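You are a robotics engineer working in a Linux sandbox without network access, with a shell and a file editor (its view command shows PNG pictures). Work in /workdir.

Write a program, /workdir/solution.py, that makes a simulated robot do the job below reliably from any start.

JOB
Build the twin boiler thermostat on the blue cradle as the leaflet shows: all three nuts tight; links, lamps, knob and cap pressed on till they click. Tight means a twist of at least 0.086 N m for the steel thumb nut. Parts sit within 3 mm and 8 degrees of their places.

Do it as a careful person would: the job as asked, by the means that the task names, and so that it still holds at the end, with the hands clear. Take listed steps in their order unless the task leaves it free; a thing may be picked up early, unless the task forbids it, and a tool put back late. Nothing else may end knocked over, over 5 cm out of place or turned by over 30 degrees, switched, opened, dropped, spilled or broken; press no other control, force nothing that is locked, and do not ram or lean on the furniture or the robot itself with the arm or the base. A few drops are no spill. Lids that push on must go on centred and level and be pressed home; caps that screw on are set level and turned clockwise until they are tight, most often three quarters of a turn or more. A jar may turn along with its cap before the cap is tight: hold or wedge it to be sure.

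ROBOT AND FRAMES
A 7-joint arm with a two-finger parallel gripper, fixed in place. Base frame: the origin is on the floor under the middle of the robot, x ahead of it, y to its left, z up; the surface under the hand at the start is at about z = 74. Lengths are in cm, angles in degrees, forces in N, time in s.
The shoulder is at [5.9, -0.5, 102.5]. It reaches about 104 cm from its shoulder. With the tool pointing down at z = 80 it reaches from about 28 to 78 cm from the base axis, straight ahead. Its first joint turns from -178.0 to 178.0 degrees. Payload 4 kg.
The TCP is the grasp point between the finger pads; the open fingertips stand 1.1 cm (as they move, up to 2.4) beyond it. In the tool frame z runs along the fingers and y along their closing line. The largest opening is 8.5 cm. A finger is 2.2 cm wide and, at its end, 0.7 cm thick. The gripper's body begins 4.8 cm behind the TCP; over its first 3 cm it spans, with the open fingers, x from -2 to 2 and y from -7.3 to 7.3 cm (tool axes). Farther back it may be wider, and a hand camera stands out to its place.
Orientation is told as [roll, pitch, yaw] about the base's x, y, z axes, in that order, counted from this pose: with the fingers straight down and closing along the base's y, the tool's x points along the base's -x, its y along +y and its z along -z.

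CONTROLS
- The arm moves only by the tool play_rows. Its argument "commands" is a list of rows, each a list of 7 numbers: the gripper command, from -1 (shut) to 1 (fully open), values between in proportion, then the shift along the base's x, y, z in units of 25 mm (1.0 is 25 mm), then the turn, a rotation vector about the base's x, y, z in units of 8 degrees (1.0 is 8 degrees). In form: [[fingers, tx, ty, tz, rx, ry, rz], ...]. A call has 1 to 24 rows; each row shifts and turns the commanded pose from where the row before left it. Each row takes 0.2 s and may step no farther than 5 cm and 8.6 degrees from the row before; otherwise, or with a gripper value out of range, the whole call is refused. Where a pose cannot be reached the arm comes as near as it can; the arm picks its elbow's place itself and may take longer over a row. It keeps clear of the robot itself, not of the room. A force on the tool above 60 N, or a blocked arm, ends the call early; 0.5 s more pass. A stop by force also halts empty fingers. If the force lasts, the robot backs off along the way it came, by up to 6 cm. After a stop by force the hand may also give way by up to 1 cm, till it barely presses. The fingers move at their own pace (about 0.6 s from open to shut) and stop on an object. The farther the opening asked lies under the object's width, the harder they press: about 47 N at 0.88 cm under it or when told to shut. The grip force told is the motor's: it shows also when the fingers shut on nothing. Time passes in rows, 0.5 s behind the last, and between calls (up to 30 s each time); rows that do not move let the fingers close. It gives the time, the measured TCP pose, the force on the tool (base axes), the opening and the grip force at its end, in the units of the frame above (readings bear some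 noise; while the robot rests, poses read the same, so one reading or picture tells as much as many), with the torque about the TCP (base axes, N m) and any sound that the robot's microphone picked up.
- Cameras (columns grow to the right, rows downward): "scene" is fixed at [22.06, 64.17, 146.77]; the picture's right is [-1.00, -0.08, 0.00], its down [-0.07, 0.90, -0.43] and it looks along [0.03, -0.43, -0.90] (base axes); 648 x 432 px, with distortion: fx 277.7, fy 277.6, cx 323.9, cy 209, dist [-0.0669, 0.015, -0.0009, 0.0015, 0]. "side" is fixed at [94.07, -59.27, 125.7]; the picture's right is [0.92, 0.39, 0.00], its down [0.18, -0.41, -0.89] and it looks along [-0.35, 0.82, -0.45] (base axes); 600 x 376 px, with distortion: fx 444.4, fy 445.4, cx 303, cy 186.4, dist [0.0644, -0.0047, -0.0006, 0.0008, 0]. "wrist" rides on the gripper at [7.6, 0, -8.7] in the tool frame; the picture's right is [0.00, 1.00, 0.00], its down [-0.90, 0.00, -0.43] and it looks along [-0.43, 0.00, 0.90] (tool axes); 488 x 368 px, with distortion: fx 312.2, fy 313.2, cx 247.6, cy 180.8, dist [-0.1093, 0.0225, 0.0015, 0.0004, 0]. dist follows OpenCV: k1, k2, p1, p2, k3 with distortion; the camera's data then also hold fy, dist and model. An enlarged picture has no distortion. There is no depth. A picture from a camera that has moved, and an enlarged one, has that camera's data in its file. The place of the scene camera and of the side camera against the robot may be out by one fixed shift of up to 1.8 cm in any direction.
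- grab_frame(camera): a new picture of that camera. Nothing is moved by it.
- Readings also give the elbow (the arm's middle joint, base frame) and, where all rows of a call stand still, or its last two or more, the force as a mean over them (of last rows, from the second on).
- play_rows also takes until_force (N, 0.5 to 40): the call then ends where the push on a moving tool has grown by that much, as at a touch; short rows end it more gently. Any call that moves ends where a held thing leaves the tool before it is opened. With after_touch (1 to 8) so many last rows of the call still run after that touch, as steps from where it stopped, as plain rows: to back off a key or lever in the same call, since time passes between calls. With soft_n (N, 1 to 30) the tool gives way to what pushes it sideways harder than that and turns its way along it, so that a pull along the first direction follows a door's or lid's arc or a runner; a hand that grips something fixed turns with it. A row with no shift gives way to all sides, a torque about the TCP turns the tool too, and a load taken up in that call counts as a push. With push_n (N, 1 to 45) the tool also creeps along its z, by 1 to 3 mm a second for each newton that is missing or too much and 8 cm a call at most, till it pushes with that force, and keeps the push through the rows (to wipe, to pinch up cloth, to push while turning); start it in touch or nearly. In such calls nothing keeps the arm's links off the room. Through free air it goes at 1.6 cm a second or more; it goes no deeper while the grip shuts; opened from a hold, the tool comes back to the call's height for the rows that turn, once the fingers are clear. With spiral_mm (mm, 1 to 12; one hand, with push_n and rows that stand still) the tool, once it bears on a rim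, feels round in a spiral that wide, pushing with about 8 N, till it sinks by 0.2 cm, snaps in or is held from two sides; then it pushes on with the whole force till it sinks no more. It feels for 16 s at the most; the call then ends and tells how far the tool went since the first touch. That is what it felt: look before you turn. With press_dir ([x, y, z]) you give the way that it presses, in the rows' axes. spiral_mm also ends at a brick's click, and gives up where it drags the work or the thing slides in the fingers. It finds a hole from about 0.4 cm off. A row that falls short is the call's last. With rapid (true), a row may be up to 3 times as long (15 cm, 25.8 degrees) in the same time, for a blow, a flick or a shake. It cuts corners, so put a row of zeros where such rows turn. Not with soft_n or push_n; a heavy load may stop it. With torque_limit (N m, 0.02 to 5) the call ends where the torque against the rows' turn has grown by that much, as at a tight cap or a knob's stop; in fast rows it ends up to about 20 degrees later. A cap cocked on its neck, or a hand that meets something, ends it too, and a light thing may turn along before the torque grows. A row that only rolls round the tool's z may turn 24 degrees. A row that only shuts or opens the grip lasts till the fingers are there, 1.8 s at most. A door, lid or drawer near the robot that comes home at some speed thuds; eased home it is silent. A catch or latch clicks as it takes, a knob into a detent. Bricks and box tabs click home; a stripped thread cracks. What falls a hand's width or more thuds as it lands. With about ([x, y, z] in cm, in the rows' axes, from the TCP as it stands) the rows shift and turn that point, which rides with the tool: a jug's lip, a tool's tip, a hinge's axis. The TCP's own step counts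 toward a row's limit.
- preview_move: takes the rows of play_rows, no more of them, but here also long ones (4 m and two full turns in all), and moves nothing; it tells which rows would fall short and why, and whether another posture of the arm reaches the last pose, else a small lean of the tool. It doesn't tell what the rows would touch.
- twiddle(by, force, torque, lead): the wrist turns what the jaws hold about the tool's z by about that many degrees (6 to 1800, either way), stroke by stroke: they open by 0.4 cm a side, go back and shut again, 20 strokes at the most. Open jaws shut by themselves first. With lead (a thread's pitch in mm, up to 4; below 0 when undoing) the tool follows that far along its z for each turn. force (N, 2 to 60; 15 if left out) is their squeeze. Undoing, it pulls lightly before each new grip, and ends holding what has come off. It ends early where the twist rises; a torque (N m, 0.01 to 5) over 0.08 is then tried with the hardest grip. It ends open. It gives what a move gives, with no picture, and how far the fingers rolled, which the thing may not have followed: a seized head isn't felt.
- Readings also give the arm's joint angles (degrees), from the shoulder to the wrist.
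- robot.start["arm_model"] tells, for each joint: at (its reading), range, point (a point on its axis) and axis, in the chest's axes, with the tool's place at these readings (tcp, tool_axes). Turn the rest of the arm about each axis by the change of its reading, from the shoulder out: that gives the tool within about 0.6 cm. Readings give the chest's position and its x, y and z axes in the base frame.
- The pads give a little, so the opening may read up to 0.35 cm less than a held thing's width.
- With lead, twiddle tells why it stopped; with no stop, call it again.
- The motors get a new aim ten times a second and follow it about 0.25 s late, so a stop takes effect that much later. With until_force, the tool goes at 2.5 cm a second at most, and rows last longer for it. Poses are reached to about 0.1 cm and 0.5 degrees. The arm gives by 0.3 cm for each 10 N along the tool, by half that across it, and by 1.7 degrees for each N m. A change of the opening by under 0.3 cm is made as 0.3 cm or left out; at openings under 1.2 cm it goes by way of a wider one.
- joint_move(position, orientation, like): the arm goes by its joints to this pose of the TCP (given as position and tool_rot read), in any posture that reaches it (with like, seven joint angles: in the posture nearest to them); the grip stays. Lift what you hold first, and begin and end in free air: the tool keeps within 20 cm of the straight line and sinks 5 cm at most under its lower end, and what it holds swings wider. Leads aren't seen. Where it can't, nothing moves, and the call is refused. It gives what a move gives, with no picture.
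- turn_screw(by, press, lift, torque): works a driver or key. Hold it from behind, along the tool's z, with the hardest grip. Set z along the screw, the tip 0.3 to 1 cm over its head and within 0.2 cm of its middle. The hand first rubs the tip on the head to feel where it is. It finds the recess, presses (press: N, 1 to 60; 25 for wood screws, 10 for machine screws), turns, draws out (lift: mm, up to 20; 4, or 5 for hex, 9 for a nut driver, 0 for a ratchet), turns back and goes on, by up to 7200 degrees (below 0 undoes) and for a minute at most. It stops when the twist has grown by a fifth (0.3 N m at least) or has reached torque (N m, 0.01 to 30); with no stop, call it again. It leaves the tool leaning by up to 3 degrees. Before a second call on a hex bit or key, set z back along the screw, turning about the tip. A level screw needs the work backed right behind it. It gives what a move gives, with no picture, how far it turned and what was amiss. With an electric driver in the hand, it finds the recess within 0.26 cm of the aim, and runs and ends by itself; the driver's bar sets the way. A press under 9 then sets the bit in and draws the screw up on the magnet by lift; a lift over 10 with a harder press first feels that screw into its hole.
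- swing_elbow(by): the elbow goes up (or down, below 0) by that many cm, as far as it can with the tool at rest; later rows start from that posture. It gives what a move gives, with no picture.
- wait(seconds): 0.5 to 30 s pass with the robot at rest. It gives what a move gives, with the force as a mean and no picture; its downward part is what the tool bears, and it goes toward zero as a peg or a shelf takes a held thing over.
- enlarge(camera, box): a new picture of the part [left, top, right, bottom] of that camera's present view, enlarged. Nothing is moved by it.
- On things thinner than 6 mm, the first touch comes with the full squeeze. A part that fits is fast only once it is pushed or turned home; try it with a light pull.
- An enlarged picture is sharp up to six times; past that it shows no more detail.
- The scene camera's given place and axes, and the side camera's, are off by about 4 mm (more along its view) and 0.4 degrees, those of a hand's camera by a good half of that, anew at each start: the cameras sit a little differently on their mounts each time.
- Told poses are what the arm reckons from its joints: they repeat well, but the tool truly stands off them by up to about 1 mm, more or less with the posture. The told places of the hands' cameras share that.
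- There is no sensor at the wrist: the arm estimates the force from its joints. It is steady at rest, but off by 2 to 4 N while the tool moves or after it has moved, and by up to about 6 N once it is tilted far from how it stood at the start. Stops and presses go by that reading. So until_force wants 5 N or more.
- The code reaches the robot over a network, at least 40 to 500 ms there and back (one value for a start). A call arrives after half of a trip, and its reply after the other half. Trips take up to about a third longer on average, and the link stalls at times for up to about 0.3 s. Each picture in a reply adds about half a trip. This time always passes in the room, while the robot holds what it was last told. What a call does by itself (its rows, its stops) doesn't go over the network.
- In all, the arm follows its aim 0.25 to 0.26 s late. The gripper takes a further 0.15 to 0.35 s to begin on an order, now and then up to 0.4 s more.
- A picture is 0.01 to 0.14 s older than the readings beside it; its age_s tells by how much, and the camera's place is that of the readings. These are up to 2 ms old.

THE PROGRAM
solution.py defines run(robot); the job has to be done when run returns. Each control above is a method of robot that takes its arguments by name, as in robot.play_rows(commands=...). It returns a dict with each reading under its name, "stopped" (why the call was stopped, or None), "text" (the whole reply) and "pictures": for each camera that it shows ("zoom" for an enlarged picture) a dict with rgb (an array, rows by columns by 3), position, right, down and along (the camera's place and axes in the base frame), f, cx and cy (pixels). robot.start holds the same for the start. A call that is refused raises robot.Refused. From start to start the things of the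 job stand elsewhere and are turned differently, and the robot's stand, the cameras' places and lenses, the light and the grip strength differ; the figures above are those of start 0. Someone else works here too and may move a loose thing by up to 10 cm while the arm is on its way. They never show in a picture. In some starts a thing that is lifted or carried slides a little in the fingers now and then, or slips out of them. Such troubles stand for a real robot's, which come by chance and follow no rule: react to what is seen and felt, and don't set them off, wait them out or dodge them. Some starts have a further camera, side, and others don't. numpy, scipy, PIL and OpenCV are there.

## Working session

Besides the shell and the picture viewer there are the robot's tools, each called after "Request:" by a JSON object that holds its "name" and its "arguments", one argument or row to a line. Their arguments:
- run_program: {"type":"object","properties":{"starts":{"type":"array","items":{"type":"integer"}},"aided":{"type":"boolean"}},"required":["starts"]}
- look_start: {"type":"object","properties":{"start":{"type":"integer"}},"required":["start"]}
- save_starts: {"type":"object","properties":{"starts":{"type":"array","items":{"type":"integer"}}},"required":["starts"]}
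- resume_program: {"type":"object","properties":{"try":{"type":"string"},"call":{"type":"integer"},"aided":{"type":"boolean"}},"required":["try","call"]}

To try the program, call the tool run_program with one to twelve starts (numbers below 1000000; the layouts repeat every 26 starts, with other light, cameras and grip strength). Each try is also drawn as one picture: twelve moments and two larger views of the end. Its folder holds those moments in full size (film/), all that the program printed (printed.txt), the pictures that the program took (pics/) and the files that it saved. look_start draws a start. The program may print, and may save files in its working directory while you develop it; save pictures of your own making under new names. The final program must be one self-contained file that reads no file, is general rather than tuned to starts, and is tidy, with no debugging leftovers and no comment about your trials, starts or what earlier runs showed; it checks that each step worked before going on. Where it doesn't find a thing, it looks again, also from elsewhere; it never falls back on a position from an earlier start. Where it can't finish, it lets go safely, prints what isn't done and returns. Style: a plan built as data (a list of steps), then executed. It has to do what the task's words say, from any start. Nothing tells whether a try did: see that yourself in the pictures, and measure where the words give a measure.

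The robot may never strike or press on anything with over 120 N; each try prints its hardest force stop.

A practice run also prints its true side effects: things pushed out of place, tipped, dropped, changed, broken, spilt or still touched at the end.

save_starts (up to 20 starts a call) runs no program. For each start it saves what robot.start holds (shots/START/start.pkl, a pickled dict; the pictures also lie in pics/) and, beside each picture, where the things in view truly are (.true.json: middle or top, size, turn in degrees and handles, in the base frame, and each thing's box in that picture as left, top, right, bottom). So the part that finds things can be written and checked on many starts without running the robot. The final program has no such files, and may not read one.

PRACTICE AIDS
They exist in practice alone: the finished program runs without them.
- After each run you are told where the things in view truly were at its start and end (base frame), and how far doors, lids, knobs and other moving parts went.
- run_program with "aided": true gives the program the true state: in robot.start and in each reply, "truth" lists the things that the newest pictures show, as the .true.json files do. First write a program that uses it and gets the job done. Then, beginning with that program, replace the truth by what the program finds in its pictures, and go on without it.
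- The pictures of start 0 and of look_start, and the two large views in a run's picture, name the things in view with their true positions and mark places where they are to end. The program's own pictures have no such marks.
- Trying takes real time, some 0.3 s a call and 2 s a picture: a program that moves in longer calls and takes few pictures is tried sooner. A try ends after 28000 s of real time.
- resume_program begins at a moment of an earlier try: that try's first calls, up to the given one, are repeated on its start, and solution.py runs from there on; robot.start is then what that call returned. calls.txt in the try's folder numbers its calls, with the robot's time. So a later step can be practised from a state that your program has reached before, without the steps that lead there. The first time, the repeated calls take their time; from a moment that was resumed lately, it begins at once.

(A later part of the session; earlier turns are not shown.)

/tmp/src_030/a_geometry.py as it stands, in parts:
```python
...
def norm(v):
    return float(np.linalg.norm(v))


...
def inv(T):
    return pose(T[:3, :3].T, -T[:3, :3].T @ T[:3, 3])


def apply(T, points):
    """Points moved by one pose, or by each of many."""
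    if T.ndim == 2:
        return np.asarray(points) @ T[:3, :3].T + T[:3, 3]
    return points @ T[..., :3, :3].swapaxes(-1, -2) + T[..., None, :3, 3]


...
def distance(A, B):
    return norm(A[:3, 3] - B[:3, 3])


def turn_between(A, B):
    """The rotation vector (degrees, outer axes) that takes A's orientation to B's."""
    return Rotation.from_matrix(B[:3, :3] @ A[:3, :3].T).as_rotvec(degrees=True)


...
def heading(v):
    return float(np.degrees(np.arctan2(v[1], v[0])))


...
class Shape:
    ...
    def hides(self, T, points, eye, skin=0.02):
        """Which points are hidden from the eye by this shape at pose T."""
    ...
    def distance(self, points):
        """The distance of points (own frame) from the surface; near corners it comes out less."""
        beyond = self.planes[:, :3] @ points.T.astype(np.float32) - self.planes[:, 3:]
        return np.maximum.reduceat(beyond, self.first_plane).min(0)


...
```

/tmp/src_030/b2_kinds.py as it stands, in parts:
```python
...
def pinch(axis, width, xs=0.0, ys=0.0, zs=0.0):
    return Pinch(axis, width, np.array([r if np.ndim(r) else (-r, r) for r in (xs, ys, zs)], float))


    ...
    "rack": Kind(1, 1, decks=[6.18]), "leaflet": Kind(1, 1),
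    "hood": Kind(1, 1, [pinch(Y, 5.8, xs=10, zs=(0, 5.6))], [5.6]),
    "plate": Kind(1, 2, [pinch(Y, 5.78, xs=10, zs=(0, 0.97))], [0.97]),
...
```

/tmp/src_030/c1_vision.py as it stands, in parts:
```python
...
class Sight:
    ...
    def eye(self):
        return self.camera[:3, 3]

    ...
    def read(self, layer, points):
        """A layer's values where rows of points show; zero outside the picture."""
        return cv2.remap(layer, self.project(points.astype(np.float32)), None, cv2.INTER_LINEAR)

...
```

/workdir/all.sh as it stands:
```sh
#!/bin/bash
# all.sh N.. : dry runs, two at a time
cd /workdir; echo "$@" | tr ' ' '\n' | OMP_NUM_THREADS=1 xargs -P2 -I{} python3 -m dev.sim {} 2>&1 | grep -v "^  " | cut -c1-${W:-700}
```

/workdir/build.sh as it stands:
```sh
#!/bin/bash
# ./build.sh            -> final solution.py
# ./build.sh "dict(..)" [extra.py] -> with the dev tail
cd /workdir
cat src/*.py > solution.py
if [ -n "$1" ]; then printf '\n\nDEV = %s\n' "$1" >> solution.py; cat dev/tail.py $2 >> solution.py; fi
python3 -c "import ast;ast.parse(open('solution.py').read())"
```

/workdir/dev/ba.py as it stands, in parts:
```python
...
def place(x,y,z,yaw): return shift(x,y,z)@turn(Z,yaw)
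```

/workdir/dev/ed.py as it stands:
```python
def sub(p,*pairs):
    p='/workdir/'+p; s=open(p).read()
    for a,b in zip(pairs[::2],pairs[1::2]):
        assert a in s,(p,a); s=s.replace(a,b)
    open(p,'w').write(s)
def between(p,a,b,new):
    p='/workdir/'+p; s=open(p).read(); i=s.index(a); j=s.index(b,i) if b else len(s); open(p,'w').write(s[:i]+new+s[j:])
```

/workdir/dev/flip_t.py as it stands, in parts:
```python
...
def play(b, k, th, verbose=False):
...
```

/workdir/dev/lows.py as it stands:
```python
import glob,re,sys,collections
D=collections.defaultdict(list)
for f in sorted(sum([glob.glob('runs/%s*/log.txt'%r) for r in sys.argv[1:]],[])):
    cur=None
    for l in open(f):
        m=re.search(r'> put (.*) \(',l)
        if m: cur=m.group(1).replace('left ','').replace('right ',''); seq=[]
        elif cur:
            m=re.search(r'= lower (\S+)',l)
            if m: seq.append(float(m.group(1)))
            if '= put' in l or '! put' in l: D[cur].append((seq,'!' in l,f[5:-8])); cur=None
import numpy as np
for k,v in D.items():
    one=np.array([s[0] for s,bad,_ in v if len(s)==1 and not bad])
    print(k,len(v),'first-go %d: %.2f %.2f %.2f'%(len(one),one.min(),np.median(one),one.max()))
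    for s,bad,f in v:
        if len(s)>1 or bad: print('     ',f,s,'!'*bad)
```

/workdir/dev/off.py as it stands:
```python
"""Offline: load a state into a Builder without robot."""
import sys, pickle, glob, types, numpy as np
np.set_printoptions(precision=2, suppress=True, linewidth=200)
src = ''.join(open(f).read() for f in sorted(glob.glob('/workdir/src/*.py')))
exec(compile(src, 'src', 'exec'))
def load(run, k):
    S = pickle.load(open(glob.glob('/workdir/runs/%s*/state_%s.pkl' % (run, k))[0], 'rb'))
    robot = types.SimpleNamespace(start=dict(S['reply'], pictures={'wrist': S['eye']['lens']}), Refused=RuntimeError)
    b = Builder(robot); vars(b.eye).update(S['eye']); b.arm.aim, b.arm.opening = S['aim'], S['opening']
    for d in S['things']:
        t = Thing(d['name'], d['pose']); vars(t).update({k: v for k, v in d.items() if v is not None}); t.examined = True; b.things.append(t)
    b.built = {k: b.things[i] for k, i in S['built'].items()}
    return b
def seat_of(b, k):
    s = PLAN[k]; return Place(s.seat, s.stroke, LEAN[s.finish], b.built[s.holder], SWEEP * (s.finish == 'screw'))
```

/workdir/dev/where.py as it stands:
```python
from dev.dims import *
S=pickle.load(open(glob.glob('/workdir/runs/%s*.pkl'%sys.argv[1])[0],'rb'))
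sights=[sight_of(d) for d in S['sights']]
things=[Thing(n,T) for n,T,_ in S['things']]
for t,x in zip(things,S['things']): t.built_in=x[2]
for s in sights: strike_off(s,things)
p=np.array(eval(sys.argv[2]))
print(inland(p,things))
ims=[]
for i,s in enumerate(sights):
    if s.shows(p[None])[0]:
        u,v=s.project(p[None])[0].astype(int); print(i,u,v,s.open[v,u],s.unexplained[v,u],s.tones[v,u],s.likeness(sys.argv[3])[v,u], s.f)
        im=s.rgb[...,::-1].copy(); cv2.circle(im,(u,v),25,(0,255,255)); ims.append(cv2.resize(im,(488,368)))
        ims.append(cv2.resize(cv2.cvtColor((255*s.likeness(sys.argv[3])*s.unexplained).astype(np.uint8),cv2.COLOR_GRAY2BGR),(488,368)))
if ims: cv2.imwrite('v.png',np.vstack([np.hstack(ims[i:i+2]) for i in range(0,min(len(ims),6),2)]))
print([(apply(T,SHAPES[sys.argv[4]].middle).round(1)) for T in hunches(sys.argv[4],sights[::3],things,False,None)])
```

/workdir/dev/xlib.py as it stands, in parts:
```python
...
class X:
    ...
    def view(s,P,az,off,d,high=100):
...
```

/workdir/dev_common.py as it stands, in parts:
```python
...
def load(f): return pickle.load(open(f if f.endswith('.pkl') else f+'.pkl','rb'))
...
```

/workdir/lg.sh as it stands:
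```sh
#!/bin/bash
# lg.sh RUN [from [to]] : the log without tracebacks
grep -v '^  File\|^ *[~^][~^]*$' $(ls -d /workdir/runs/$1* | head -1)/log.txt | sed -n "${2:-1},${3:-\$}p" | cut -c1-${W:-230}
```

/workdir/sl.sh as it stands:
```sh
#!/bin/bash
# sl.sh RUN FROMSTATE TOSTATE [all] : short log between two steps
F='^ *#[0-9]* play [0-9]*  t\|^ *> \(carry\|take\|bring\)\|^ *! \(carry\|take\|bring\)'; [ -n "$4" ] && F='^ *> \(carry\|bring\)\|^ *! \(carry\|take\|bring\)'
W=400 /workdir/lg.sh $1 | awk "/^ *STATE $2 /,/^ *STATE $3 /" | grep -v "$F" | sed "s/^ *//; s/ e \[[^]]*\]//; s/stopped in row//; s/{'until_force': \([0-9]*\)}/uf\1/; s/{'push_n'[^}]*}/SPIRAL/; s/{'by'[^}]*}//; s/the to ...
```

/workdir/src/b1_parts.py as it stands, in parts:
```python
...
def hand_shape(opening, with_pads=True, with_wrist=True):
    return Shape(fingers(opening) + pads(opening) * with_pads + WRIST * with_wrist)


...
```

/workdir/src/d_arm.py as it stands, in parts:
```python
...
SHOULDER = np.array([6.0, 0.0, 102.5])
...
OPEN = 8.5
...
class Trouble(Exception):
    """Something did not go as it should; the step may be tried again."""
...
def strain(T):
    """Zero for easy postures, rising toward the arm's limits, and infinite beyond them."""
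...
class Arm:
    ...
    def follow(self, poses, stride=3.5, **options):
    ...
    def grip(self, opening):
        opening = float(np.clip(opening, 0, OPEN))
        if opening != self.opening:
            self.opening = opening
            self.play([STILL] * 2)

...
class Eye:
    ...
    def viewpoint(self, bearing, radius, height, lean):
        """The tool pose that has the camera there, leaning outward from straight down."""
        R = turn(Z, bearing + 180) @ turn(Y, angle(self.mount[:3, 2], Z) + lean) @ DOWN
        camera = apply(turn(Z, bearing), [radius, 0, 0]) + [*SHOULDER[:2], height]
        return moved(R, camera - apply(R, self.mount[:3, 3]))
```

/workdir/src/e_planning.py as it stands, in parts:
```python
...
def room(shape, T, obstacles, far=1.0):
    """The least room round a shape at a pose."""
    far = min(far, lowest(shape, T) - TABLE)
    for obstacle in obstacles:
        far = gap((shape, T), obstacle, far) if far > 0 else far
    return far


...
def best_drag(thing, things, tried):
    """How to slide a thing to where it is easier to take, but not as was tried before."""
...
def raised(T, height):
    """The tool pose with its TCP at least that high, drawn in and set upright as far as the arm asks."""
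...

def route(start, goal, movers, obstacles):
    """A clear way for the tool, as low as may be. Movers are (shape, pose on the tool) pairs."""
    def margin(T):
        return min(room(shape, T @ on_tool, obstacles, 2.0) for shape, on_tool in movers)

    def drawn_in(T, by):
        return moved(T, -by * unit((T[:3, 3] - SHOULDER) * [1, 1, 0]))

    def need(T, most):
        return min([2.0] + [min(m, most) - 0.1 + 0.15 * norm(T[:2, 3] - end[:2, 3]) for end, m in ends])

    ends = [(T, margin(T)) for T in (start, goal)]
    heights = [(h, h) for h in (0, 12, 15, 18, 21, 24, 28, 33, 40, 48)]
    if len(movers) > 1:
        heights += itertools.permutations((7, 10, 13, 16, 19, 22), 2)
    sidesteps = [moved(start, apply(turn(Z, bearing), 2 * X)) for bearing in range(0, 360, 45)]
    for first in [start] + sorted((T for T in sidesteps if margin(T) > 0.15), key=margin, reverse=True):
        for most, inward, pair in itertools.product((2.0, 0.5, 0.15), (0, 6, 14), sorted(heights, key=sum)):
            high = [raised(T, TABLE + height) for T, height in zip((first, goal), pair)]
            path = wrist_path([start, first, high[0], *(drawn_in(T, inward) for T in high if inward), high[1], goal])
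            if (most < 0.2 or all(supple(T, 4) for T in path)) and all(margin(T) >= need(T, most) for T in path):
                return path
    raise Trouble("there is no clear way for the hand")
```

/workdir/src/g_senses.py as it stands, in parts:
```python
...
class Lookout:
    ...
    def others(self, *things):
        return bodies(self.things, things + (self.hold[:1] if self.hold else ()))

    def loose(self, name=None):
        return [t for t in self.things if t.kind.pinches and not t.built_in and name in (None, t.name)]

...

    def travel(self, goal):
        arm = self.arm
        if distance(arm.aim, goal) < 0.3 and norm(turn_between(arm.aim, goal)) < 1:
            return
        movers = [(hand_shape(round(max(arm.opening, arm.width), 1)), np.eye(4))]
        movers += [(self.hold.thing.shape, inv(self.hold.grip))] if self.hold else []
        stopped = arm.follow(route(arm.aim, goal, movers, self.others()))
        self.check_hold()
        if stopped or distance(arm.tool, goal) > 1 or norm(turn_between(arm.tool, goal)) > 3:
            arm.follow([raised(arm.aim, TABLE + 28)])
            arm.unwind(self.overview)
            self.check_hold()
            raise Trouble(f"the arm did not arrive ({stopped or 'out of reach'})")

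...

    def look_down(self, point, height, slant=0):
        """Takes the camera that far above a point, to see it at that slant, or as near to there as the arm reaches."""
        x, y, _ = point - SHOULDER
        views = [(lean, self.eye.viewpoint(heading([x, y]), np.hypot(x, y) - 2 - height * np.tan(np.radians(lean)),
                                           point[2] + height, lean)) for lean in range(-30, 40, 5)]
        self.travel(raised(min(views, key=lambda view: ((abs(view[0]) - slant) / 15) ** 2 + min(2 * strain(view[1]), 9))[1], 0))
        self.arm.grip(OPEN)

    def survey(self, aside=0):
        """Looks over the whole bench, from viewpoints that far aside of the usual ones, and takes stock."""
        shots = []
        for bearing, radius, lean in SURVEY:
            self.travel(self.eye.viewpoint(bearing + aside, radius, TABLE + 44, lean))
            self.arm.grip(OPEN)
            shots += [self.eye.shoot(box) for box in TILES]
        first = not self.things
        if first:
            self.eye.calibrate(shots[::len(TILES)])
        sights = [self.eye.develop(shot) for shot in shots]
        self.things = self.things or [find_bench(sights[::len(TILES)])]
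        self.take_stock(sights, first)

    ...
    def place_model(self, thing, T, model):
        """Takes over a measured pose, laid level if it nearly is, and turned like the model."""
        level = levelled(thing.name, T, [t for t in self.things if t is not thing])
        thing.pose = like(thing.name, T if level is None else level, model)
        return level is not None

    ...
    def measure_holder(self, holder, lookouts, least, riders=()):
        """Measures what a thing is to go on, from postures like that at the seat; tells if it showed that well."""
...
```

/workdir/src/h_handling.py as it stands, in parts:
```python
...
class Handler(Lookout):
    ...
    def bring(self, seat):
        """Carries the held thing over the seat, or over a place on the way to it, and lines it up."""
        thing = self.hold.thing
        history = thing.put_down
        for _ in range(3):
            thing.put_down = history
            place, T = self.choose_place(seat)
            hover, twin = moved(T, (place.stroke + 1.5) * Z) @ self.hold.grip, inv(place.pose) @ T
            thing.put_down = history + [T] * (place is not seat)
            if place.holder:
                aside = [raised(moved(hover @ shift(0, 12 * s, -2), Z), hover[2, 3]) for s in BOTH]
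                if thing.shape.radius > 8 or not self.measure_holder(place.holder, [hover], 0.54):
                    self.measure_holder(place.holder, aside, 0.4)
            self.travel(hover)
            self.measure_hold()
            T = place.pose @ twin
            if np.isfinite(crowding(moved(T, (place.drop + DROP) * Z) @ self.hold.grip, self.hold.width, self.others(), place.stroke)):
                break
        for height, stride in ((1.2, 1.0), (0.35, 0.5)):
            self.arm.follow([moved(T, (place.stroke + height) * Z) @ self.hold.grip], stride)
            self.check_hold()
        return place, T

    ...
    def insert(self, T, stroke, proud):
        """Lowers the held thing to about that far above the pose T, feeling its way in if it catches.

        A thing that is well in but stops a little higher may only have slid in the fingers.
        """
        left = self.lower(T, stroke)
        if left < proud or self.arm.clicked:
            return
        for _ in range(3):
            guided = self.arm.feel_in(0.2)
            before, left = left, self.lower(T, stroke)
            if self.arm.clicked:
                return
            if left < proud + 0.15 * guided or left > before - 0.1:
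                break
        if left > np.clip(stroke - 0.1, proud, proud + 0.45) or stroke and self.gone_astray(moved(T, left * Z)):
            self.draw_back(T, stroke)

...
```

```bash
cd /workdir && python3 - <<'E'
exec(open('/workdir/dev/ed.py').read())
sub('src/g_senses.py', '''    def travel(self, goal):
        arm = self.arm
        if distance(arm.aim, goal) < 0.3 and norm(turn_between(arm.aim, goal)) < 1:
            return
        movers = [(hand_shape(round(max(arm.opening, arm.width), 1)), np.eye(4))]
        movers += [(self.hold.thing.shape, inv(self.hold.grip))] if self.hold else []
        stopped = arm.follow(route(arm.aim, goal, movers, self.others()))
''', '''    def movers(self):
        """The shapes that go with the tool, and their poses on it."""
        hand = hand_shape(round(max(self.arm.opening, self.arm.width), 1))
        return [(hand, np.eye(4))] + ([(self.hold.thing.shape, inv(self.hold.grip))] if self.hold else [])

    def travel(self, goal):
        arm = self.arm
        if distance(arm.aim, goal) < 0.3 and norm(turn_between(arm.aim, goal)) < 1:
            return
        stopped = arm.follow(route(arm.aim, goal, self.movers(), self.others()))
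''')
between('src/g_senses.py', '    def look_down(', '    def survey(', '''    def look_down(self, point, height, slant=0):
        """Takes the camera that far above a point, to see it at that slant, as nearly as reach and room allow."""
        (x, y, _), screens, views = point - SHOULDER, self.others(*self.loose()), []
        for far, lean in itertools.product(height + np.array([0, 4, 8, 14, 22]), range(-30, 40, 5)):
            radius = np.hypot(x, y) - 2 - far * np.tan(np.radians(lean))
            tool = self.eye.viewpoint(heading([x, y]), radius, point[2] + far, lean)
            hidden = any(shape.hides(T, point[None] + Z / 2, (tool @ self.eye.mount)[:3, 3])[0] for shape, T in screens)
            views.append((((abs(lean) - slant) / 15) ** 2 + min(2 * strain(tool), 9) + far / 5 + 3 * hidden, tool))
        views = (raised(tool, 0) for _, tool in sorted(views, key=lambda view: view[0]))
        self.travel(next((T for T in views if room(hand_shape(OPEN), T, self.others(), 2) > 1.5), self.overview))
        self.arm.grip(OPEN)

''')
sub('src/e_planning.py', '''def route(start, goal, movers, obstacles):
    """A clear way for the tool, as low as may be. Movers are (shape, pose on the tool) pairs."""
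    def margin(T):
        return min(room(shape, T @ on_tool, obstacles, 2.0) for shape, on_tool in movers)
''', '''def clearance(movers, obstacles, T):
    """The least room, up to 2 cm, round what goes with the tool. Movers are (shape, pose on the tool) pairs."""
    return min(room(shape, T @ on_tool, obstacles, 2.0) for shape, on_tool in movers)


def route(start, goal, movers, obstacles):
    """A clear way for the tool, as low as may be."""
    margin = functools.partial(clearance, movers, obstacles)
    if margin(goal) < 0:
        raise Trouble("there is no room for the hand")
''')
sub('src/h_handling.py', '''                    self.measure_holder(place.holder, aside, 0.4)
''', '''                    self.measure_holder(place.holder, [T for T in aside if clearance(self.movers(), self.others(), T) > 1], 0.4)
''', '''np.clip(stroke - 0.1, proud, proud + 0.45)''', '''np.clip(0.75 * stroke, proud, proud + 0.45)''')
sub('src/b2_kinds.py', '''[pinch(Y, 5.8, xs=10, zs=(0, 5.6))], [5.6]),''', '''[pinch(Y, 5.8, xs=10, zs=(0, 5.6)), pinch(Z, 5.6, 10, 2.9, (2.8, 2.8))], [5.6]),''')
E
cat dev/ed.py; python3 dev/flip_t.py 13
```

```text
def sub(p,*pairs):
    p='/workdir/'+p; s=open(p).read()
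    for a,b in zip(pairs[::2],pairs[1::2]):
        assert a in s,(p,a); s=s.replace(a,b)
    open(p,'w').write(s)
def between(p,a,b,new):
    p='/workdir/'+p; s=open(p).read(); i=s.index(a); j=s.index(b,i) if b else len(s); open(p,'w').write(s[:i]+new+s[j:])
hood [0. 0. 1.] st46 5.8:0>0S 1s
hood [0. 0. 1.] st46 5.8:0>0S 0s
hood [0. 0. 1.] st46 5.8:0>0S 0s
hood [-1.  0.  0.] st15 5.8:14>75(0) 5.8:0>0S 69s
hood [-1.  0.  0.] st15 5.8:29>29(90) 5.8:59>29S 69s
hood [-1.  0.  0.] st15 5.8:45>44S 39s
hood [0. 1. 0.] st44 NOGRIP 0s
hood [0. 1. 0.] st44 NOGRIP 0s
hood [0. 1. 0.] st44 5.6:29>60(90) 5.8:75>15S 83s
hood [1. 0. 0.] st15 5.8:30>59(0) 5.8:0>0S 65s
hood [1. 0. 0.] st15 5.8:59>30S 1s
hood [1. 0. 0.] st15 5.6:0>0(90) 5.8:74>15S 78s
hood [ 0. -1.  0.] st44 NOGRIP 0s
hood [ 0. -1.  0.] st44 NOGRIP 0s
hood [ 0. -1.  0.] st44 5.6:14>75(90) 5.8:59>30S 81s
hood [-0. -0. -1.] st34 5.8:29>60(90) 5.8:59>29S 66s
Still running in the background as job /tmp/bash_jobs.1000/4335cc7daef5 (pid 7004).
```

```bash
cd /workdir && kill -- -$(cat /tmp/bash_jobs.1000/4335cc7daef5/pid); cat > dev/case.py <<'E'
"""case.py RUN K fNNN.. : the plan for step K's part lying as in those fits."""
exec(open('/workdir/dev/flip_t.py').read().split("if __name__")[0])
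run, k = sys.argv[1], int(sys.argv[2])
for f in sys.argv[3:]:
    b = load(run, k); D = pickle.load(open(glob.glob('/workdir/runs/%s*/%s.pkl' % (run, f))[0], 'rb'))
    th = b.loose(D['name'])[0]; b.place_model(th, D['pose'], D['pose']); t = time.time()
    r = play(b, k, th); print(f, th.middle, r, '%.0fs' % (time.time() - t), flush=True)
    if r == ['NOGRIP']:
        d = best_drag(th, b.things, []); print('   drag', d and (d.pressing, d.way[-1][:3, 3], apply(d.way[-1], th.middle)))
E
(python3 dev/case.py 034_start30 13 f146 f157 &  grep -n "^ *f[0-9]* hood" runs/034_start32/log.txt | sed -n '14,40p' | cut -c1-60 | tr -s ' ' | tr '\n' ';'; wait)
```

```text
559:f112 hood q0.87 s0.94 v1.00 [-0.04 0.01 0.09 0.15 -0.;563:f113 hood q0.89 s0.95 v0.85 [-0.04 0.01 0.06 -0.1 -0.;564:f114 hood q0.89 s0.96 v0.85 [-0.01 0. 0.03 -0. -0.;598:f115 hood q0.98 s0.98 v1.00 [ 0.07 -0.02 0.3 -2.01 3.;599:f116 hood q0.98 s0.98 v1.00 [ 0.07 -0.02 0.3 -2.01 3.;600:f117 hood q0.97 s0.98 v1.00 [ 0.07 -0.02 0.3 -2.04 4.;601:f118 hood q0.97 s0.98 v1.00 [ 0.07 -0.02 0.3 -2.04 4.;602:f119 hood q0.84 s0.72 v1.00 [ 0.08 -0.03 0.28 -2.14 4.;603:f120 hood q0.84 s0.72 v1.00 [ 0.08 -0.03 0.28 -2.14 4.;604:f121 hood q0.84 s0.72 v1.00 [ 0.08 -0.03 0.32 -2.28 4.;605:f122 hood q0.84 s0.72 v1.00 [ 0.08 -0.03 0.32 -2.28 4.;606:f123 hood q0.98 s0.98 v1.00 [-0.11 0.18 0.5 -2.37 3.;607:f124 hood q0.98 s0.98 v1.00 [-0.11 0.18 0.5 -2.37 3.;613:f125 hood q0.99 s0.99 v0.20 [-0.03 -0. 0.01 0.06 -0.;626:f126 hood q0.75 s0.65 v1.00 [-0.03 -0.13 -0.06 -1.61 -1.;627:f127 hood q0.75 s0.65 v1.00 [-0.03 -0.13 -0.06 -1.61 -1.;628:f128 hood q0.73 s0.64 v1.00 [-0.03 -0.1 -0. -1.46 -2.;629:f129 hood q0.73 s0.64 v1.00 [-0.03 -0.1 -0. -1.46 -2.;630:f130 hood q0.83 s0.85 v1.00 [-0.05 0.29 0.03 -0.78 3.;631:f131 hood q0.83 s0.85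 v1.00 [-0.05 0.29 0.03 -0.78 3.;632:f132 hood q0.80 s0.76 v1.00 [ 0.08 -0.16 -0.55 -1.85 -2.;633:f133 hood q0.80 s0.76 v1.00 [ 0.08 -0.16 -0.55 -1.85 -2.;634:f134 hood q0.78 s0.73 v1.00 [-0.21 -0.1 0.29 -1.46 1.;635:f135 hood q0.78 s0.73 v1.00 [-0.21 -0.1 0.29 -1.46 1.;636:f136 hood q0.76 s0.68 v1.00 [-0.07 -0.14 0.07 -2.91 3.;637:f137 hood q0.76 s0.68 v1.00 [-0.07 -0.14 0.07 -2.91 3.;638:f138 hood q0.42 s0.30 v1.00 [ -0.14 1.27 -1.01 -26.08;f146 [76.  42.  84.2] ['5.6:45>45(90)', '5.8:59>29S'] 61s
f157 [76.  42.  84.2] ['5.6:45>45(90)', '5.8:59>29S'] 65s
```

```bash
cd /workdir && ./build.sh "dict(keep=1,drop=[13,16,17],times=2,chance=0.9,only=[0,13,16,17])" && rm -rf runs/030_* runs/031_* && (W=2000 nohup ./all.sh $(seq 0 25) > /tmp/dry.txt 2>&1 &)
```

```text
(no output)
```

Request:
{"name": "run_program", "arguments": {
  "starts": [30,31,32,34]
}}

```text
start 30: the program ran to its end; ended at 651 s after 346 calls; force stops 0; side effects: none; picture: runs/035_start30/film.png
truly, at the start (base frame, cm): back plate middle [24.5, 53.8, 77.7], turned -49.0 degrees; brass immersion sleeve middle [64.3, 51.2, 77.0], turned 117.0 degrees; brass immersion sleeve middle [49.5, 48.1, 77.8], turned 33.0 degrees; control thermostat middle [18.0, 72.2, 75.7], turned -22.0 degrees; safety limiter middle [42.5, 43.4, 76.1], turned -79.0 degrees; clamp bar middle [26.2, 65.8, 74.4], turned -72.0 degrees; terminal block middle [65.1, 29.2, 75.7], turned -45.0 degrees; cable gland middle [72.8, 21.7, 75.4], turned -45.0 degrees; terminal block middle [68.7, 25.7, 75.7], turned -45.0 degrees; cable gland middle [76.7, 17.8, 75.4], turned -45.0 degrees; housing hood middle [74.3, 37.1, 76.8], turned 146.0 degrees; link plug middle [60.6, 24.6, 75.1], turned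 -45.0 degrees; link plug middle [64.1, 21.0, 75.1], turned -45.0 degrees; steel thumb nut middle [58.3, 20.2, 74.9], turned -45.0 degrees; steel thumb nut middle [62.3, 16.3, 74.9], turned -45.0 degrees; steel thumb nut middle [66.2, 12.4, 74.9], turned -45.0 degrees
truly, at the end (base frame, cm): back plate middle [52.4, 45.2, 83.9], turned -45.0 degrees; brass immersion sleeve middle [64.3, 51.2, 77.0], turned 117.0 degrees; brass immersion sleeve middle [32.8, 73.6, 78.0], turned 140.0 degrees; control thermostat middle [18.0, 72.2, 75.7], turned -22.0 degrees; safety limiter middle [42.5, 43.4, 76.1], turned -79.0 degrees; clamp bar middle [26.2, 65.8, 74.4], turned -70.0 degrees; terminal block middle [65.1, 29.2, 75.7], turned -45.0 degrees; cable gland middle [72.8, 21.7, 75.4], turned -45.0 degrees; terminal block middle [68.7, 25.7, 75.7], turned -45.0 degrees; cable gland middle [76.7, 17.8, 75.4], turned -45.0 degrees; housing hood middle [52.5, 45.2, 84.0], turned -45.0 degrees; link plug middle [60.6, 24.6, 75.1], turned -45.0 degrees; link plug middle [64.1, 21.0, 75.1], turned -45.0 degrees; steel thumb nut middle [58.3, 20.2, 74.9], turned -45.0 degrees; steel thumb nut middle [62.3, 16.3, 74.9], turned -45.0 degrees; steel thumb nut middle [66.2, 12.4, 74.9], turned -45.0 degrees
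back plate: the sleeve does not go into its place
DROP green lamp
green lamp: the green lamp slipped out of the fingers
DROP green lamp
green lamp: the green lamp slipped out of the fingers
DROP red lamp
red lamp: the red lamp slipped out of the fingers
real 810 s, calls 346

start 31: the program ran to its end; ended at 1031 s after 665 calls; force stops 0; side effects: none; picture: runs/035_start31/film.png
truly, at the start (base frame, cm): back plate middle [17.1, 59.4, 77.7], turned -44.0 degrees; brass immersion sleeve middle [34.5, 69.7, 75.1], turned -51.0 degrees; brass immersion sleeve middle [23.6, 63.4, 77.0], turned -90.0 degrees; control thermostat middle [36.6, 43.3, 76.1], turned -85.0 degrees; safety limiter middle [49.2, 79.0, 75.7], turned -86.0 degrees; clamp bar middle [32.7, 81.8, 74.4], turned -174.0 degrees; terminal block middle [62.9, 24.0, 75.7], turned -36.0 degrees; cable gland middle [71.6, 17.6, 75.4], turned -36.0 degrees; terminal block middle [67.0, 21.0, 75.7], turned -36.0 degrees; cable gland middle [76.0, 14.4, 75.4], turned -36.0 degrees; housing hood middle [56.1, 49.4, 76.8], turned 118.0 degrees; link plug middle [59.1, 18.8, 75.1], turned -36.0 degrees; link plug middle [63.1, 15.8, 75.1], turned -36.0 degrees; steel thumb nut middle [57.5, 14.1, 74.9], turned -36.0 degrees; steel thumb nut middle [61.9, 10.8, 74.9], turned -36.0 degrees; steel thumb nut middle [66.4, 7.6, 74.9], turned -36.0 degrees
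truly, at the end (base frame, cm): back plate middle [48.8, 41.8, 83.9], turned -45.0 degrees; brass immersion sleeve middle [34.5, 69.7, 75.1], turned -51.0 degrees; brass immersion sleeve middle [23.6, 63.4, 77.0], turned -90.0 degrees; control thermostat middle [30.1, 48.0, 76.1], turned -120.0 degrees; safety limiter middle [49.2, 79.0, 75.7], turned -86.0 degrees; clamp bar middle [32.7, 81.8, 74.4], turned -174.0 degrees; terminal block middle [62.9, 24.0, 75.7], turned -36.0 degrees; cable gland middle [71.6, 17.6, 75.4], turned -36.0 degrees; terminal block middle [67.0, 21.0, 75.7], turned -36.0 degrees; cable gland middle [76.0, 14.4, 75.4], turned -36.0 degrees; housing hood middle [48.9, 41.8, 84.0], turned -45.0 degrees; link plug middle [59.1, 18.8, 75.1], turned -36.0 degrees; link plug middle [63.1, 15.8, 75.1], turned -36.0 degrees; steel thumb nut middle [57.5, 14.1, 74.9], turned -36.0 degrees; steel thumb nut middle [61.9, 10.8, 74.9], turned -36.0 degrees; steel thumb nut middle [66.4, 7.6, 74.9], turned -36.0 degrees
DROP hood
hood: the hood slipped out of the fingers
DROP green lamp
green lamp: the green lamp slipped out of the fingers
DROP green lamp
green lamp: the green lamp slipped out of the fingers
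the green lamp is not where it was
the green lamp is not where it was
green lamp: the green lamp is not to be seen
green lamp: the green lamp is not to be seen
green lamp: the green lamp is not to be seen
the green lamp is not where it was
green lamp: the green lamp is not to be seen
green lamp: the green lamp is not to be seen
green lamp: the green lamp is not to be seen
the green lamp is not where it was
green lamp: the green lamp is not to be seen
green lamp: the green lamp is not to be seen
green lamp: the green lamp is not to be seen
the green lamp is not where it was
green lamp: the green lamp is not to be seen
SKIP green lamp
DROP red lamp
red lamp: the red lamp slipped out of the fingers
DROP red lamp
red lamp: the red lamp slipped out of the fingers
real 1094 s, calls 665

start 32: the program ran to its end; ended at 672 s after 340 calls; force stops 0; side effects: none; picture: runs/035_start32/film.png
truly, at the start (base frame, cm): back plate middle [24.0, 37.5, 77.7], turned 154.0 degrees; brass immersion sleeve middle [37.7, 22.7, 77.0], turned 114.0 degrees; brass immersion sleeve middle [16.7, 53.7, 77.0], turned -160.0 degrees; control thermostat middle [59.5, 33.4, 75.7], turned -88.0 degrees; safety limiter middle [28.5, 21.6, 76.1], turned 8.0 degrees; clamp bar middle [37.0, 63.9, 74.4], turned -103.0 degrees; terminal block middle [65.1, 4.8, 75.7], turned -51.0 degrees; cable gland middle [71.9, -3.5, 75.4], turned -51.0 degrees; terminal block middle [68.3, 0.9, 75.7], turned -51.0 degrees; cable gland middle [75.4, -7.7, 75.4], turned -51.0 degrees; housing hood middle [85.7, 10.3, 76.8], turned -154.0 degrees; link plug middle [60.1, 0.7, 75.1], turned -51.0 degrees; link plug middle [63.3, -3.2, 75.1], turned -51.0 degrees; steel thumb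 nut middle [57.4, -3.4, 74.9], turned -51.0 degrees; steel thumb nut middle [60.9, -7.7, 74.9], turned -51.0 degrees; steel thumb nut middle [64.4, -12.0, 74.9], turned -51.0 degrees
truly, at the end (base frame, cm): back plate middle [52.4, 24.0, 83.9], turned 135.0 degrees; brass immersion sleeve middle [37.7, 22.7, 77.0], turned 114.0 degrees; brass immersion sleeve middle [16.7, 53.7, 77.0], turned -160.0 degrees; control thermostat middle [59.5, 33.4, 75.7], turned -88.0 degrees; safety limiter middle [28.5, 21.6, 76.1], turned 8.0 degrees; clamp bar middle [37.0, 63.9, 74.4], turned -103.0 degrees; terminal block middle [65.4, 4.8, 75.1], turned -107.0 degrees; cable gland middle [66.9, -16.8, 75.4], turned -36.0 degrees; terminal block middle [68.4, 0.9, 75.7], turned -51.0 degrees; cable gland middle [75.5, -15.1, 75.4], turned 174.0 degrees; housing hood middle [52.4, 24.1, 84.0], turned -45.0 degrees; link plug middle [58.8, 2.5, 75.1], turned 3.0 degrees; link plug middle [60.9, -0.8, 75.1], turned -16.0 degrees; steel thumb nut middle [57.4, -3.5, 74.9], turned -51.0 degrees; steel thumb nut middle [60.9, -7.7, 74.9], turned -51.0 degrees; steel thumb nut middle [64.4, -12.0, 74.9], turned -51.0 degrees
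DROP hood
hood: the hood slipped out of the fingers
DROP hood
hood: the hood slipped out of the fingers
DROP green lamp
green lamp: the green lamp slipped out of the fingers
DROP green lamp
green lamp: the green lamp slipped out of the fingers
real 810 s, calls 340

start 34: the program ran to its end; ended at 1746 s after 1196 calls; force stops 0; side effects: none; picture: runs/035_start34/film.png
truly, at the start (base frame, cm): back plate middle [30.5, 48.9, 77.7], turned 158.0 degrees; brass immersion sleeve middle [56.2, 55.0, 77.0], turned 39.0 degrees; brass immersion sleeve middle [48.7, 72.8, 77.0], turned -30.0 degrees; control thermostat middle [42.8, 55.3, 80.7], turned 179.0 degrees; safety limiter middle [52.7, 33.0, 76.1], turned -123.0 degrees; clamp bar middle [18.8, 64.2, 74.4], turned -74.0 degrees; terminal block middle [69.6, 29.5, 75.7], turned -59.0 degrees; cable gland middle [75.2, 20.3, 75.4], turned -59.0 degrees; terminal block middle [72.2, 25.2, 75.7], turned -59.0 degrees; cable gland middle [78.0, 15.6, 75.4], turned -59.0 degrees; housing hood middle [75.9, 39.2, 76.8], turned 139.0 degrees; link plug middle [64.1, 26.1, 75.1], turned -59.0 degrees; link plug middle [66.7, 21.8, 75.1], turned -59.0 degrees; steel thumb nut middle [60.8, 22.4, 74.9], turned -59.0 degrees; steel thumb nut middle [63.7, 17.7, 74.9], turned -59.0 degrees; steel thumb nut middle [66.5, 13.0, 74.9], turned -59.0 degrees
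truly, at the end (base frame, cm): back plate middle [52.3, 45.2, 83.9], turned 135.0 degrees; brass immersion sleeve middle [56.2, 55.0, 77.0], turned 39.0 degrees; brass immersion sleeve middle [48.7, 72.8, 77.0], turned -30.0 degrees; control thermostat middle [43.0, 55.1, 80.6], turned 179.0 degrees; safety limiter middle [54.5, 34.6, 76.1], turned -141.0 degrees; clamp bar middle [18.8, 64.2, 74.4], turned -74.0 degrees; terminal block middle [69.6, 29.5, 75.7], turned -59.0 degrees; cable gland middle [75.2, 20.3, 75.4], turned -59.0 degrees; terminal block middle [72.2, 25.2, 75.7], turned -59.0 degrees; cable gland middle [78.0, 15.6, 75.4], turned -59.0 degrees; housing hood middle [52.4, 45.2, 84.0], turned 134.0 degrees; link plug middle [64.1, 26.1, 75.1], turned -59.0 degrees; link plug middle [66.7, 21.8, 75.1], turned -59.0 degrees; steel thumb nut middle [60.8, 22.4, 74.9], turned -59.0 degrees; steel thumb nut middle [63.7, 17.7, 74.9], turned -59.0 degrees; steel thumb nut middle [66.5, 13.0, 74.9], turned -59.0 degrees
DROP hood
hood: the hood slipped out of the fingers
DROP hood
hood: the hood slipped out of the fingers
green lamp: the green lamp does not click home
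green lamp: the green lamp does not click home
DROP green lamp
green lamp: the green lamp slipped out of the fingers
the green lamp is not where it was
green lamp: the green lamp does not click home
green lamp: the green lamp does not click home
green lamp: the green lamp does not click home
green lamp: the green lamp does not click home
green lamp: the green lamp does not click home
green lamp: the green lamp does not click home
green lamp: the green lamp does not click home
green lamp: the green lamp does not click home
green lamp: the green lamp does not click home
SKIP green lamp
DROP red lamp
red lamp: the red lamp slipped out of the fingers
DROP red lamp
red lamp: the red lamp slipped out of the fingers
red lamp: the red lamp does not click home
red lamp: the red lamp does not click home
red lamp: the red lamp does not click home
red lamp: the red lamp does not click home
red lamp: the red lamp does not click home
red lamp: the red lamp does not click home
red lamp: the red lamp does not click home
red lamp: the red lamp does not click home
red lamp: the red lamp does not click home
red lamp: the red lamp does not click home
SKIP red lamp
real 2095 s, calls 1196
```

```bash
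cd /workdir && W=150 ./sl.sh 035_start34 13 16 | head -80; cat /tmp/dry.txt | grep -c "^=="; grep -i "no room\|not done\|Traceback\|Error" /tmp/dry.txt | cut -c1-400
```

```text
STATE 13 call 53
> do hood (164s)
> make_room hood (167s)
> drag hood (167s)
f009 hood q0.86 s0.88 v0.75 [-0.02 -0.11 0.1 -1.66 1.58 0.03]
#57 play 11 uf7 t118 [74.44, 40.09, 82.09] F [0.4, -0.1, 0.5] w 4.03 0.1 j3 -21 10: TOUCH
#58 play 2 SPIRAL t119 [74.55, 40.2, 82.1] F [-0.3, 0.0, 4.9] w 4.09 0.7 j3 -21 
#59 play 6 SPIRAL t121 [71.65, 39.99, 82.1] F [3.2, 0.4, 5.9] w 4.09 1.3 j3 -24 
> examine hood (194s)
find hood (True,) [0.86, 0.86, 0.7] [73.19 39.16 76.96] [ 0. -0.01 1. ]
f010 hood q0.85 s0.90 v1.00 [ 0.01 -0.03 -0.03 -0.67 0.33 -0.01]
f011 hood q0.85 s0.90 v1.00 [ 0.01 -0.03 -0.03 -0.67 0.33 -0.01]
f012 hood q0.70 s0.53 v1.00 [-0. -0.03 -0.01 -0.74 0.31 -0.01]
f013 hood q0.70 s0.53 v1.00 [-0. -0.03 -0.01 -0.74 0.31 -0.01]
f014 hood q0.69 s0.52 v1.00 [-0. -0.03 -0.01 -0.78 0.29 -0.01]
f015 hood q0.69 s0.52 v1.00 [-0. -0.03 -0.01 -0.78 0.29 -0.01]
f016 hood q0.69 s0.85 v1.00 [ 0.01 -0.03 -0.03 -0.64 0.28 -0.01]
f017 hood q0.69 s0.85 v1.00 [ 0.01 -0.03 -0.03 -0.64 0.28 -0.01]
f018 hood q0.85 s0.90 v1.00 [ 0.04 -0.02 0.03 1.25 -0.68 -2.03]
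f019 hood q0.85 s0.90 v1.00 [ 0.04 -0.02 0.03 1.25 -0.68 -2.03]
f020 hood q0.84 s0.93 v0.99 [ 0.13 0.04 0.1 0.04 -0.11 0.03]
f021 hood q0.84 s0.93 v0.99 [ 0.03 -0.02 0.06 -0. -0. -0.01]
#70 play 6 uf9 t143 [71.83, 40.2, 78.88] F [2.0, 0.8, -0.1] w 6.79 0.0 j3 -16 
DROP 21 38 [55.67 37.05 93.94]
! do the hood slipped out of the fingers
> do hood (234s)
> look_round (234s)
find hood (True,) [0.55, 0.47, 0.47] [50.99 35.24 81.85] [-0.49 -0.07 0.87]
find limiter (True,) [0.27, 0.25, 0.25] [49.5 18.03 76.17] [-0.98 -0.08 0.17]
stock: dropped ['limiter'] missing ['limiter']
> survey (253s)
find limiter (True,) [0.51, 0.51, 0.46] [54.46 34.56 76.25] [-0.02 1. 0.01]
stock: dropped [] missing []
> examine hood (296s)
find hood (True,) [0.65, 0.56, 0.51] [50.97 35.14 81.74] [0.49 0.06 0.87]
f022 hood q0.78 s0.74 v1.00 [ 0.04 -0. -0.06 0.13 0.57 0.16]
f023 hood q0.78 s0.74 v1.00 [ 0.04 -0. -0.06 0.13 0.57 0.16]
f024 hood q0.66 s0.47 v0.97 [-0.03 0. -0.2 0.17 -0.17 -0.05]
f025 hood q0.66 s0.47 v0.97 [-0.03 0. -0.2 0.17 -0.17 -0.05]
f026 hood q0.64 s0.70 v1.00 [ 0.01 -0.1 -0.15 -0.17 0.37 -0.21]
f027 hood q0.64 s0.70 v1.00 [ 0.01 -0.1 -0.15 -0.17 0.37 -0.21]
> examine limiter (318s)
find limiter (True,) [0.46, 0.43, 0.43] [54.5 34.49 75.87] [0.01 1. 0.01]
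f028 limiter q0.72 s0.63 v0.44 [-0.01 0.02 0.3 -0.07 0.27 -0.29]
f029 limiter q0.72 s0.63 v0.44 [-0.01 0.02 0.3 -0.07 0.27 -0.29]
f030 limiter q0.59 s0.49 v0.43 [-0.01 0. 0.6 -1.09 -0.83 0.04]
f031 limiter q0.59 s0.49 v0.43 [-0.01 0. 0.6 -1.09 -0.83 0.04]
f032 limiter q0.67 s0.55 v0.45 [ 0.08 -0.13 -0.08 -1.34 -0.71 0.57]
f033 limiter q0.67 s0.55 v0.45 [ 0.08 -0.13 -0.08 -1.34 -0.71 0.57]
f034 hood q0.85 s0.89 v0.91 [ 0. -0.01 -0.01 -0.26 -0.03 -0.05]
#122 play 6 uf9 t245 [50.24, 34.49, 82.97] F [0.6, 0.9, -0.8] w 6.83 0.1 j3 -19 
DROP 6 15 [51.98 41.08 91.25]
! do the hood slipped out of the fingers
> do hood (345s)
> look_round (345s)
find hood (True,) [0.55, 0.54, 0.53] [46.84 38.96 83.8 ] [0.87 0.32 0.38]
find limiter (True,) [0.31, 0.3, 0.28] [40.62 41.51 75.92] [ 0.05 0.99 -0.16]
stock: dropped ['limiter'] missing ['limiter']
> survey (366s)
find hood (True,) [0.35, 0.33, 0.32] [48.09 37.48 77.68] [-0.53 0.83 -0.15]
find limiter (True,) [0.58, 0.53, 0.52] [54.45 34.62 76.17] [-0.01 1. -0.01]
stock: dropped ['hood'] missing []
> examine hood (439s)
find hood (True,) [0.52, 0.48, 0.48] [49.13 38.24 76.87] [ 0.49 0.87 -0.03]
f035 hood q0.50 s0.29 v0.87 [-0.04 -0. -0.1 0.05 0.27 -0.03]
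f036 hood q0.50 s0.29 v0.87 [-0.04 -0. -0.1 0.05 0.27 -0.03]
f037 hood q0.53 s0.31 v0.82 [ 0.05 0.06 0.19 0.98 1.71 -0.07]
f038 hood q0.53 s0.31 v0.82 [ 0.05 0.06 0.19 0.98 1.71 -0.07]
f039 hood q0.51 s0.28 v0.77 [-0.17 0.44 0.28 9.33 10.81 -1.24]
f040 hood q0.51 s0.28 v0.77 [-0.17 0.44 0.28 9.33 10.81 -1.24]
f041 hood q0.46 s0.23 v0.85 [-0. 0.08 -0.13 1.58 0.32 -0.46]
f042 hood q0.46 s0.23 v0.85 [-0. 0.08 -0.13 1.58 0.32 -0.46]
f043 hood q0.48 s0.26 v0.82 [ 0. 0.02 0.13 0.27 1.45 -0.05]
f044 hood q0.48 s0.26 v0.82 [ 0. 0.02 0.13 0.27 1.45 -0.05]
f045 hood q0.49 s0.26 v0.78 [-0.14 0.04 0.29 0.8 0.4 -0.01]
f046 hood q0.49 s0.26 v0.78 [-0.14 0.04 0.29 0.8 0.4 -0.01]
f047 hood q0.65 s0.48 v0.98 [ 0.1 0.73 -0.13 7.14 -2.19 3.76]
f048 hood q0.65 s0.48 v0.98 [ 0.1 0.73 -0.13 7.14 -2.19 3.76]
> examine limiter (475s)
find limiter (True,) [0.65, 0.52, 0.47] [54.49 34.6 76.11] [0.01 1. 0.03]
26
== 21 41s safety limiter: TROUBLE there is no room for the hand take(w1.0 t45) | hood: DRAG hood [96. 17. 77.] [  3. -19.   0.] r-57 t50 4s take(w5.8 t45)
```

```bash
cd /workdir && W=150 ./sl.sh 035_start34 13 16 | sed -n '80,200p' | grep -v limiter | awk '{k=$1=="" ? "" : $2 $3 $4 $5 $6 $7} k!=p{print} {p=k}'; grep -c TROUBLE /tmp/dry.txt; grep TROUBLE /tmp/dry.txt | cut -c1-600
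```

```text
> make_room hood (493s)
> drag hood (493s)
f053 hood q0.26 s0.14 v0.14 [-0.22 -0.04 0. 2.38 0.97 7.17]
> examine hood (546s)
find hood (True,) [0.57, 0.55, 0.54] [49.19 31.28 76.22] [0.93 0.26 0.25]
f054 hood q0.39 s0.21 v1.00 [ 0.15 -0.03 -0.74 -0.59 1.51 0.1 ]
f056 hood q0.60 s0.37 v0.80 [-0.36 0.26 -0.82 8.71 9.3 5.89]
f058 hood q0.56 s0.34 v0.99 [ 0.17 0.04 -0.24 0.23 -1.36 0.16]
f060 hood q0.53 s0.31 v0.73 [ 0.13 -0.19 -0.13 -0.34 -1.07 0.47]
f062 hood q0.61 s0.40 v0.80 [ 0.21 -0.11 0.11 -2.83 1.13 0.63]
f064 hood q0.58 s0.35 v0.98 [-0.1 -0.24 -0.67 3.71 -4.12 0.27]
f066 hood q0.31 s0.13 v0.69 [ 0.78 -1.02 -0.55 23.53 4.18 33.23]
> make_room hood (564s)
> drag hood (564s)
#178 play 10 uf9 t408 [40.93, 31.94, 77.43] F [1.4, 0.5, -1.1] w 0.0 33.6 j3 -3 
#179 play 5 uf12 t410 [42.9, 32.62, 77.49] F [-0.2, 0.7, -0.6] w 0.0 33.9 j3 -3 
> examine hood (585s)
find hood (True,) [0.56, 0.55, 0.53] [48.76 30.45 76.61] [0.94 0.3 0.15]
f068 hood q0.63 s0.42 v1.00 [-0.74 0.64 -0.65 5.26 9. 5.1 ]
f070 hood q0.62 s0.43 v0.81 [-0.4 -0.2 -1.02 2.25 0.88 0.21]
f072 hood q0.53 s0.31 v0.85 [ 0.15 -0.02 -0. -4.28 -1.02 0.46]
f074 hood q0.56 s0.33 v0.82 [ 0.03 0.11 -0.26 3.96 -2.67 -0.58]
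f076 hood q0.60 s0.38 v1.00 [ 0.01 -0.02 0.16 0.55 -0.4 -0.09]
f078 hood q0.61 s0.46 v0.74 [-0.23 0.16 -0.75 4.82 5.8 3.44]
f080 hood q0.47 s0.25 v0.74 [-0.1 -0.24 1.49 -2.06 11.42 -2.93]
f082 hood q0.49 s0.39 v0.94 [-0.27 -0.04 -0.2 0.57 2.89 1.76]
> examine hood (630s)
find hood (True,) [0.57, 0.55, 0.54] [49.19 33.58 76.94] [0. 1. 0.]
f083 hood q0.46 s0.24 v0.75 [ 0.41 0.07 0.27 -6.21 -1.49 1.38]
f085 hood q0.54 s0.34 v1.00 [ -0.12 -0.74 -1.43 -15.83 3.61 -1.61]
f087 hood q0.47 s0.26 v0.82 [ 0.33 0.01 0.22 -6.21 -0.81 1.49]
f089 hood q0.69 s0.75 v1.00 [-0.23 0.4 0.67 5.7 4.92 3.25]
f091 hood q0.58 s0.36 v1.00 [-0.12 -0.04 -0.03 0.06 2.72 0.74]
f093 hood q0.72 s0.53 v1.00 [ 0.35 -0.23 0.35 -4.17 -5.97 -7.4 ]
f095 hood q0.59 s0.51 v1.00 [-0.07 0.01 0.12 1.27 2.11 1.2 ]
f097 hood q0.79 s0.84 v0.67 [0.02 0.08 0.05 0.25 0.42 0.28]
#197 play 6 uf9 t468 [50.0, 33.74, 82.91] F [0.9, -0.4, 0.2] w 6.79 0.1 j3 0 
#200 play 11 uf9 t474 [49.02, 33.73, 89.4] F [0.8, -0.2, -3.3] w 5.81 35.4 j3 7 
f098 plate q0.80 s0.69 v0.77 [-0.15 0.07 0. -0. 0.01 -0.49]
f100 hood q0.83 s0.79 v0.37 [ 0. 0.01 0.03 0.16 -0.3 -0.08]
> put hood (679s)
#209 play 7 uf7 t488 [50.97, 46.65, 91.6] F [1.0, 0.2, -2.7] w 5.81 35.0 j3 2 
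#210 play 12 uf7 t491 [50.98, 46.6, 85.53] F [0.9, 0.7, -1.4] w 5.81 35.4 j3 0 
#211 play 6 uf7 t493 [51.04, 46.7, 85.48] F [0.6, 0.3, -1.1] w 5.81 35.8 j3 0 6: TOUCH
= lower 0.14
= put 0.14
f102 hood q0.77 s0.82 v0.67 [-0.04 -0.03 0.08 0.16 0.14 0.02]
STATE 16 call 214
1
== 21 41s safety limiter: TROUBLE there is no room for the hand take(w1.0 t45) | hood: DRAG hood [96. 17. 77.] [  3. -19.   0.] r-57 t50 4s take(w5.8 t45)
```

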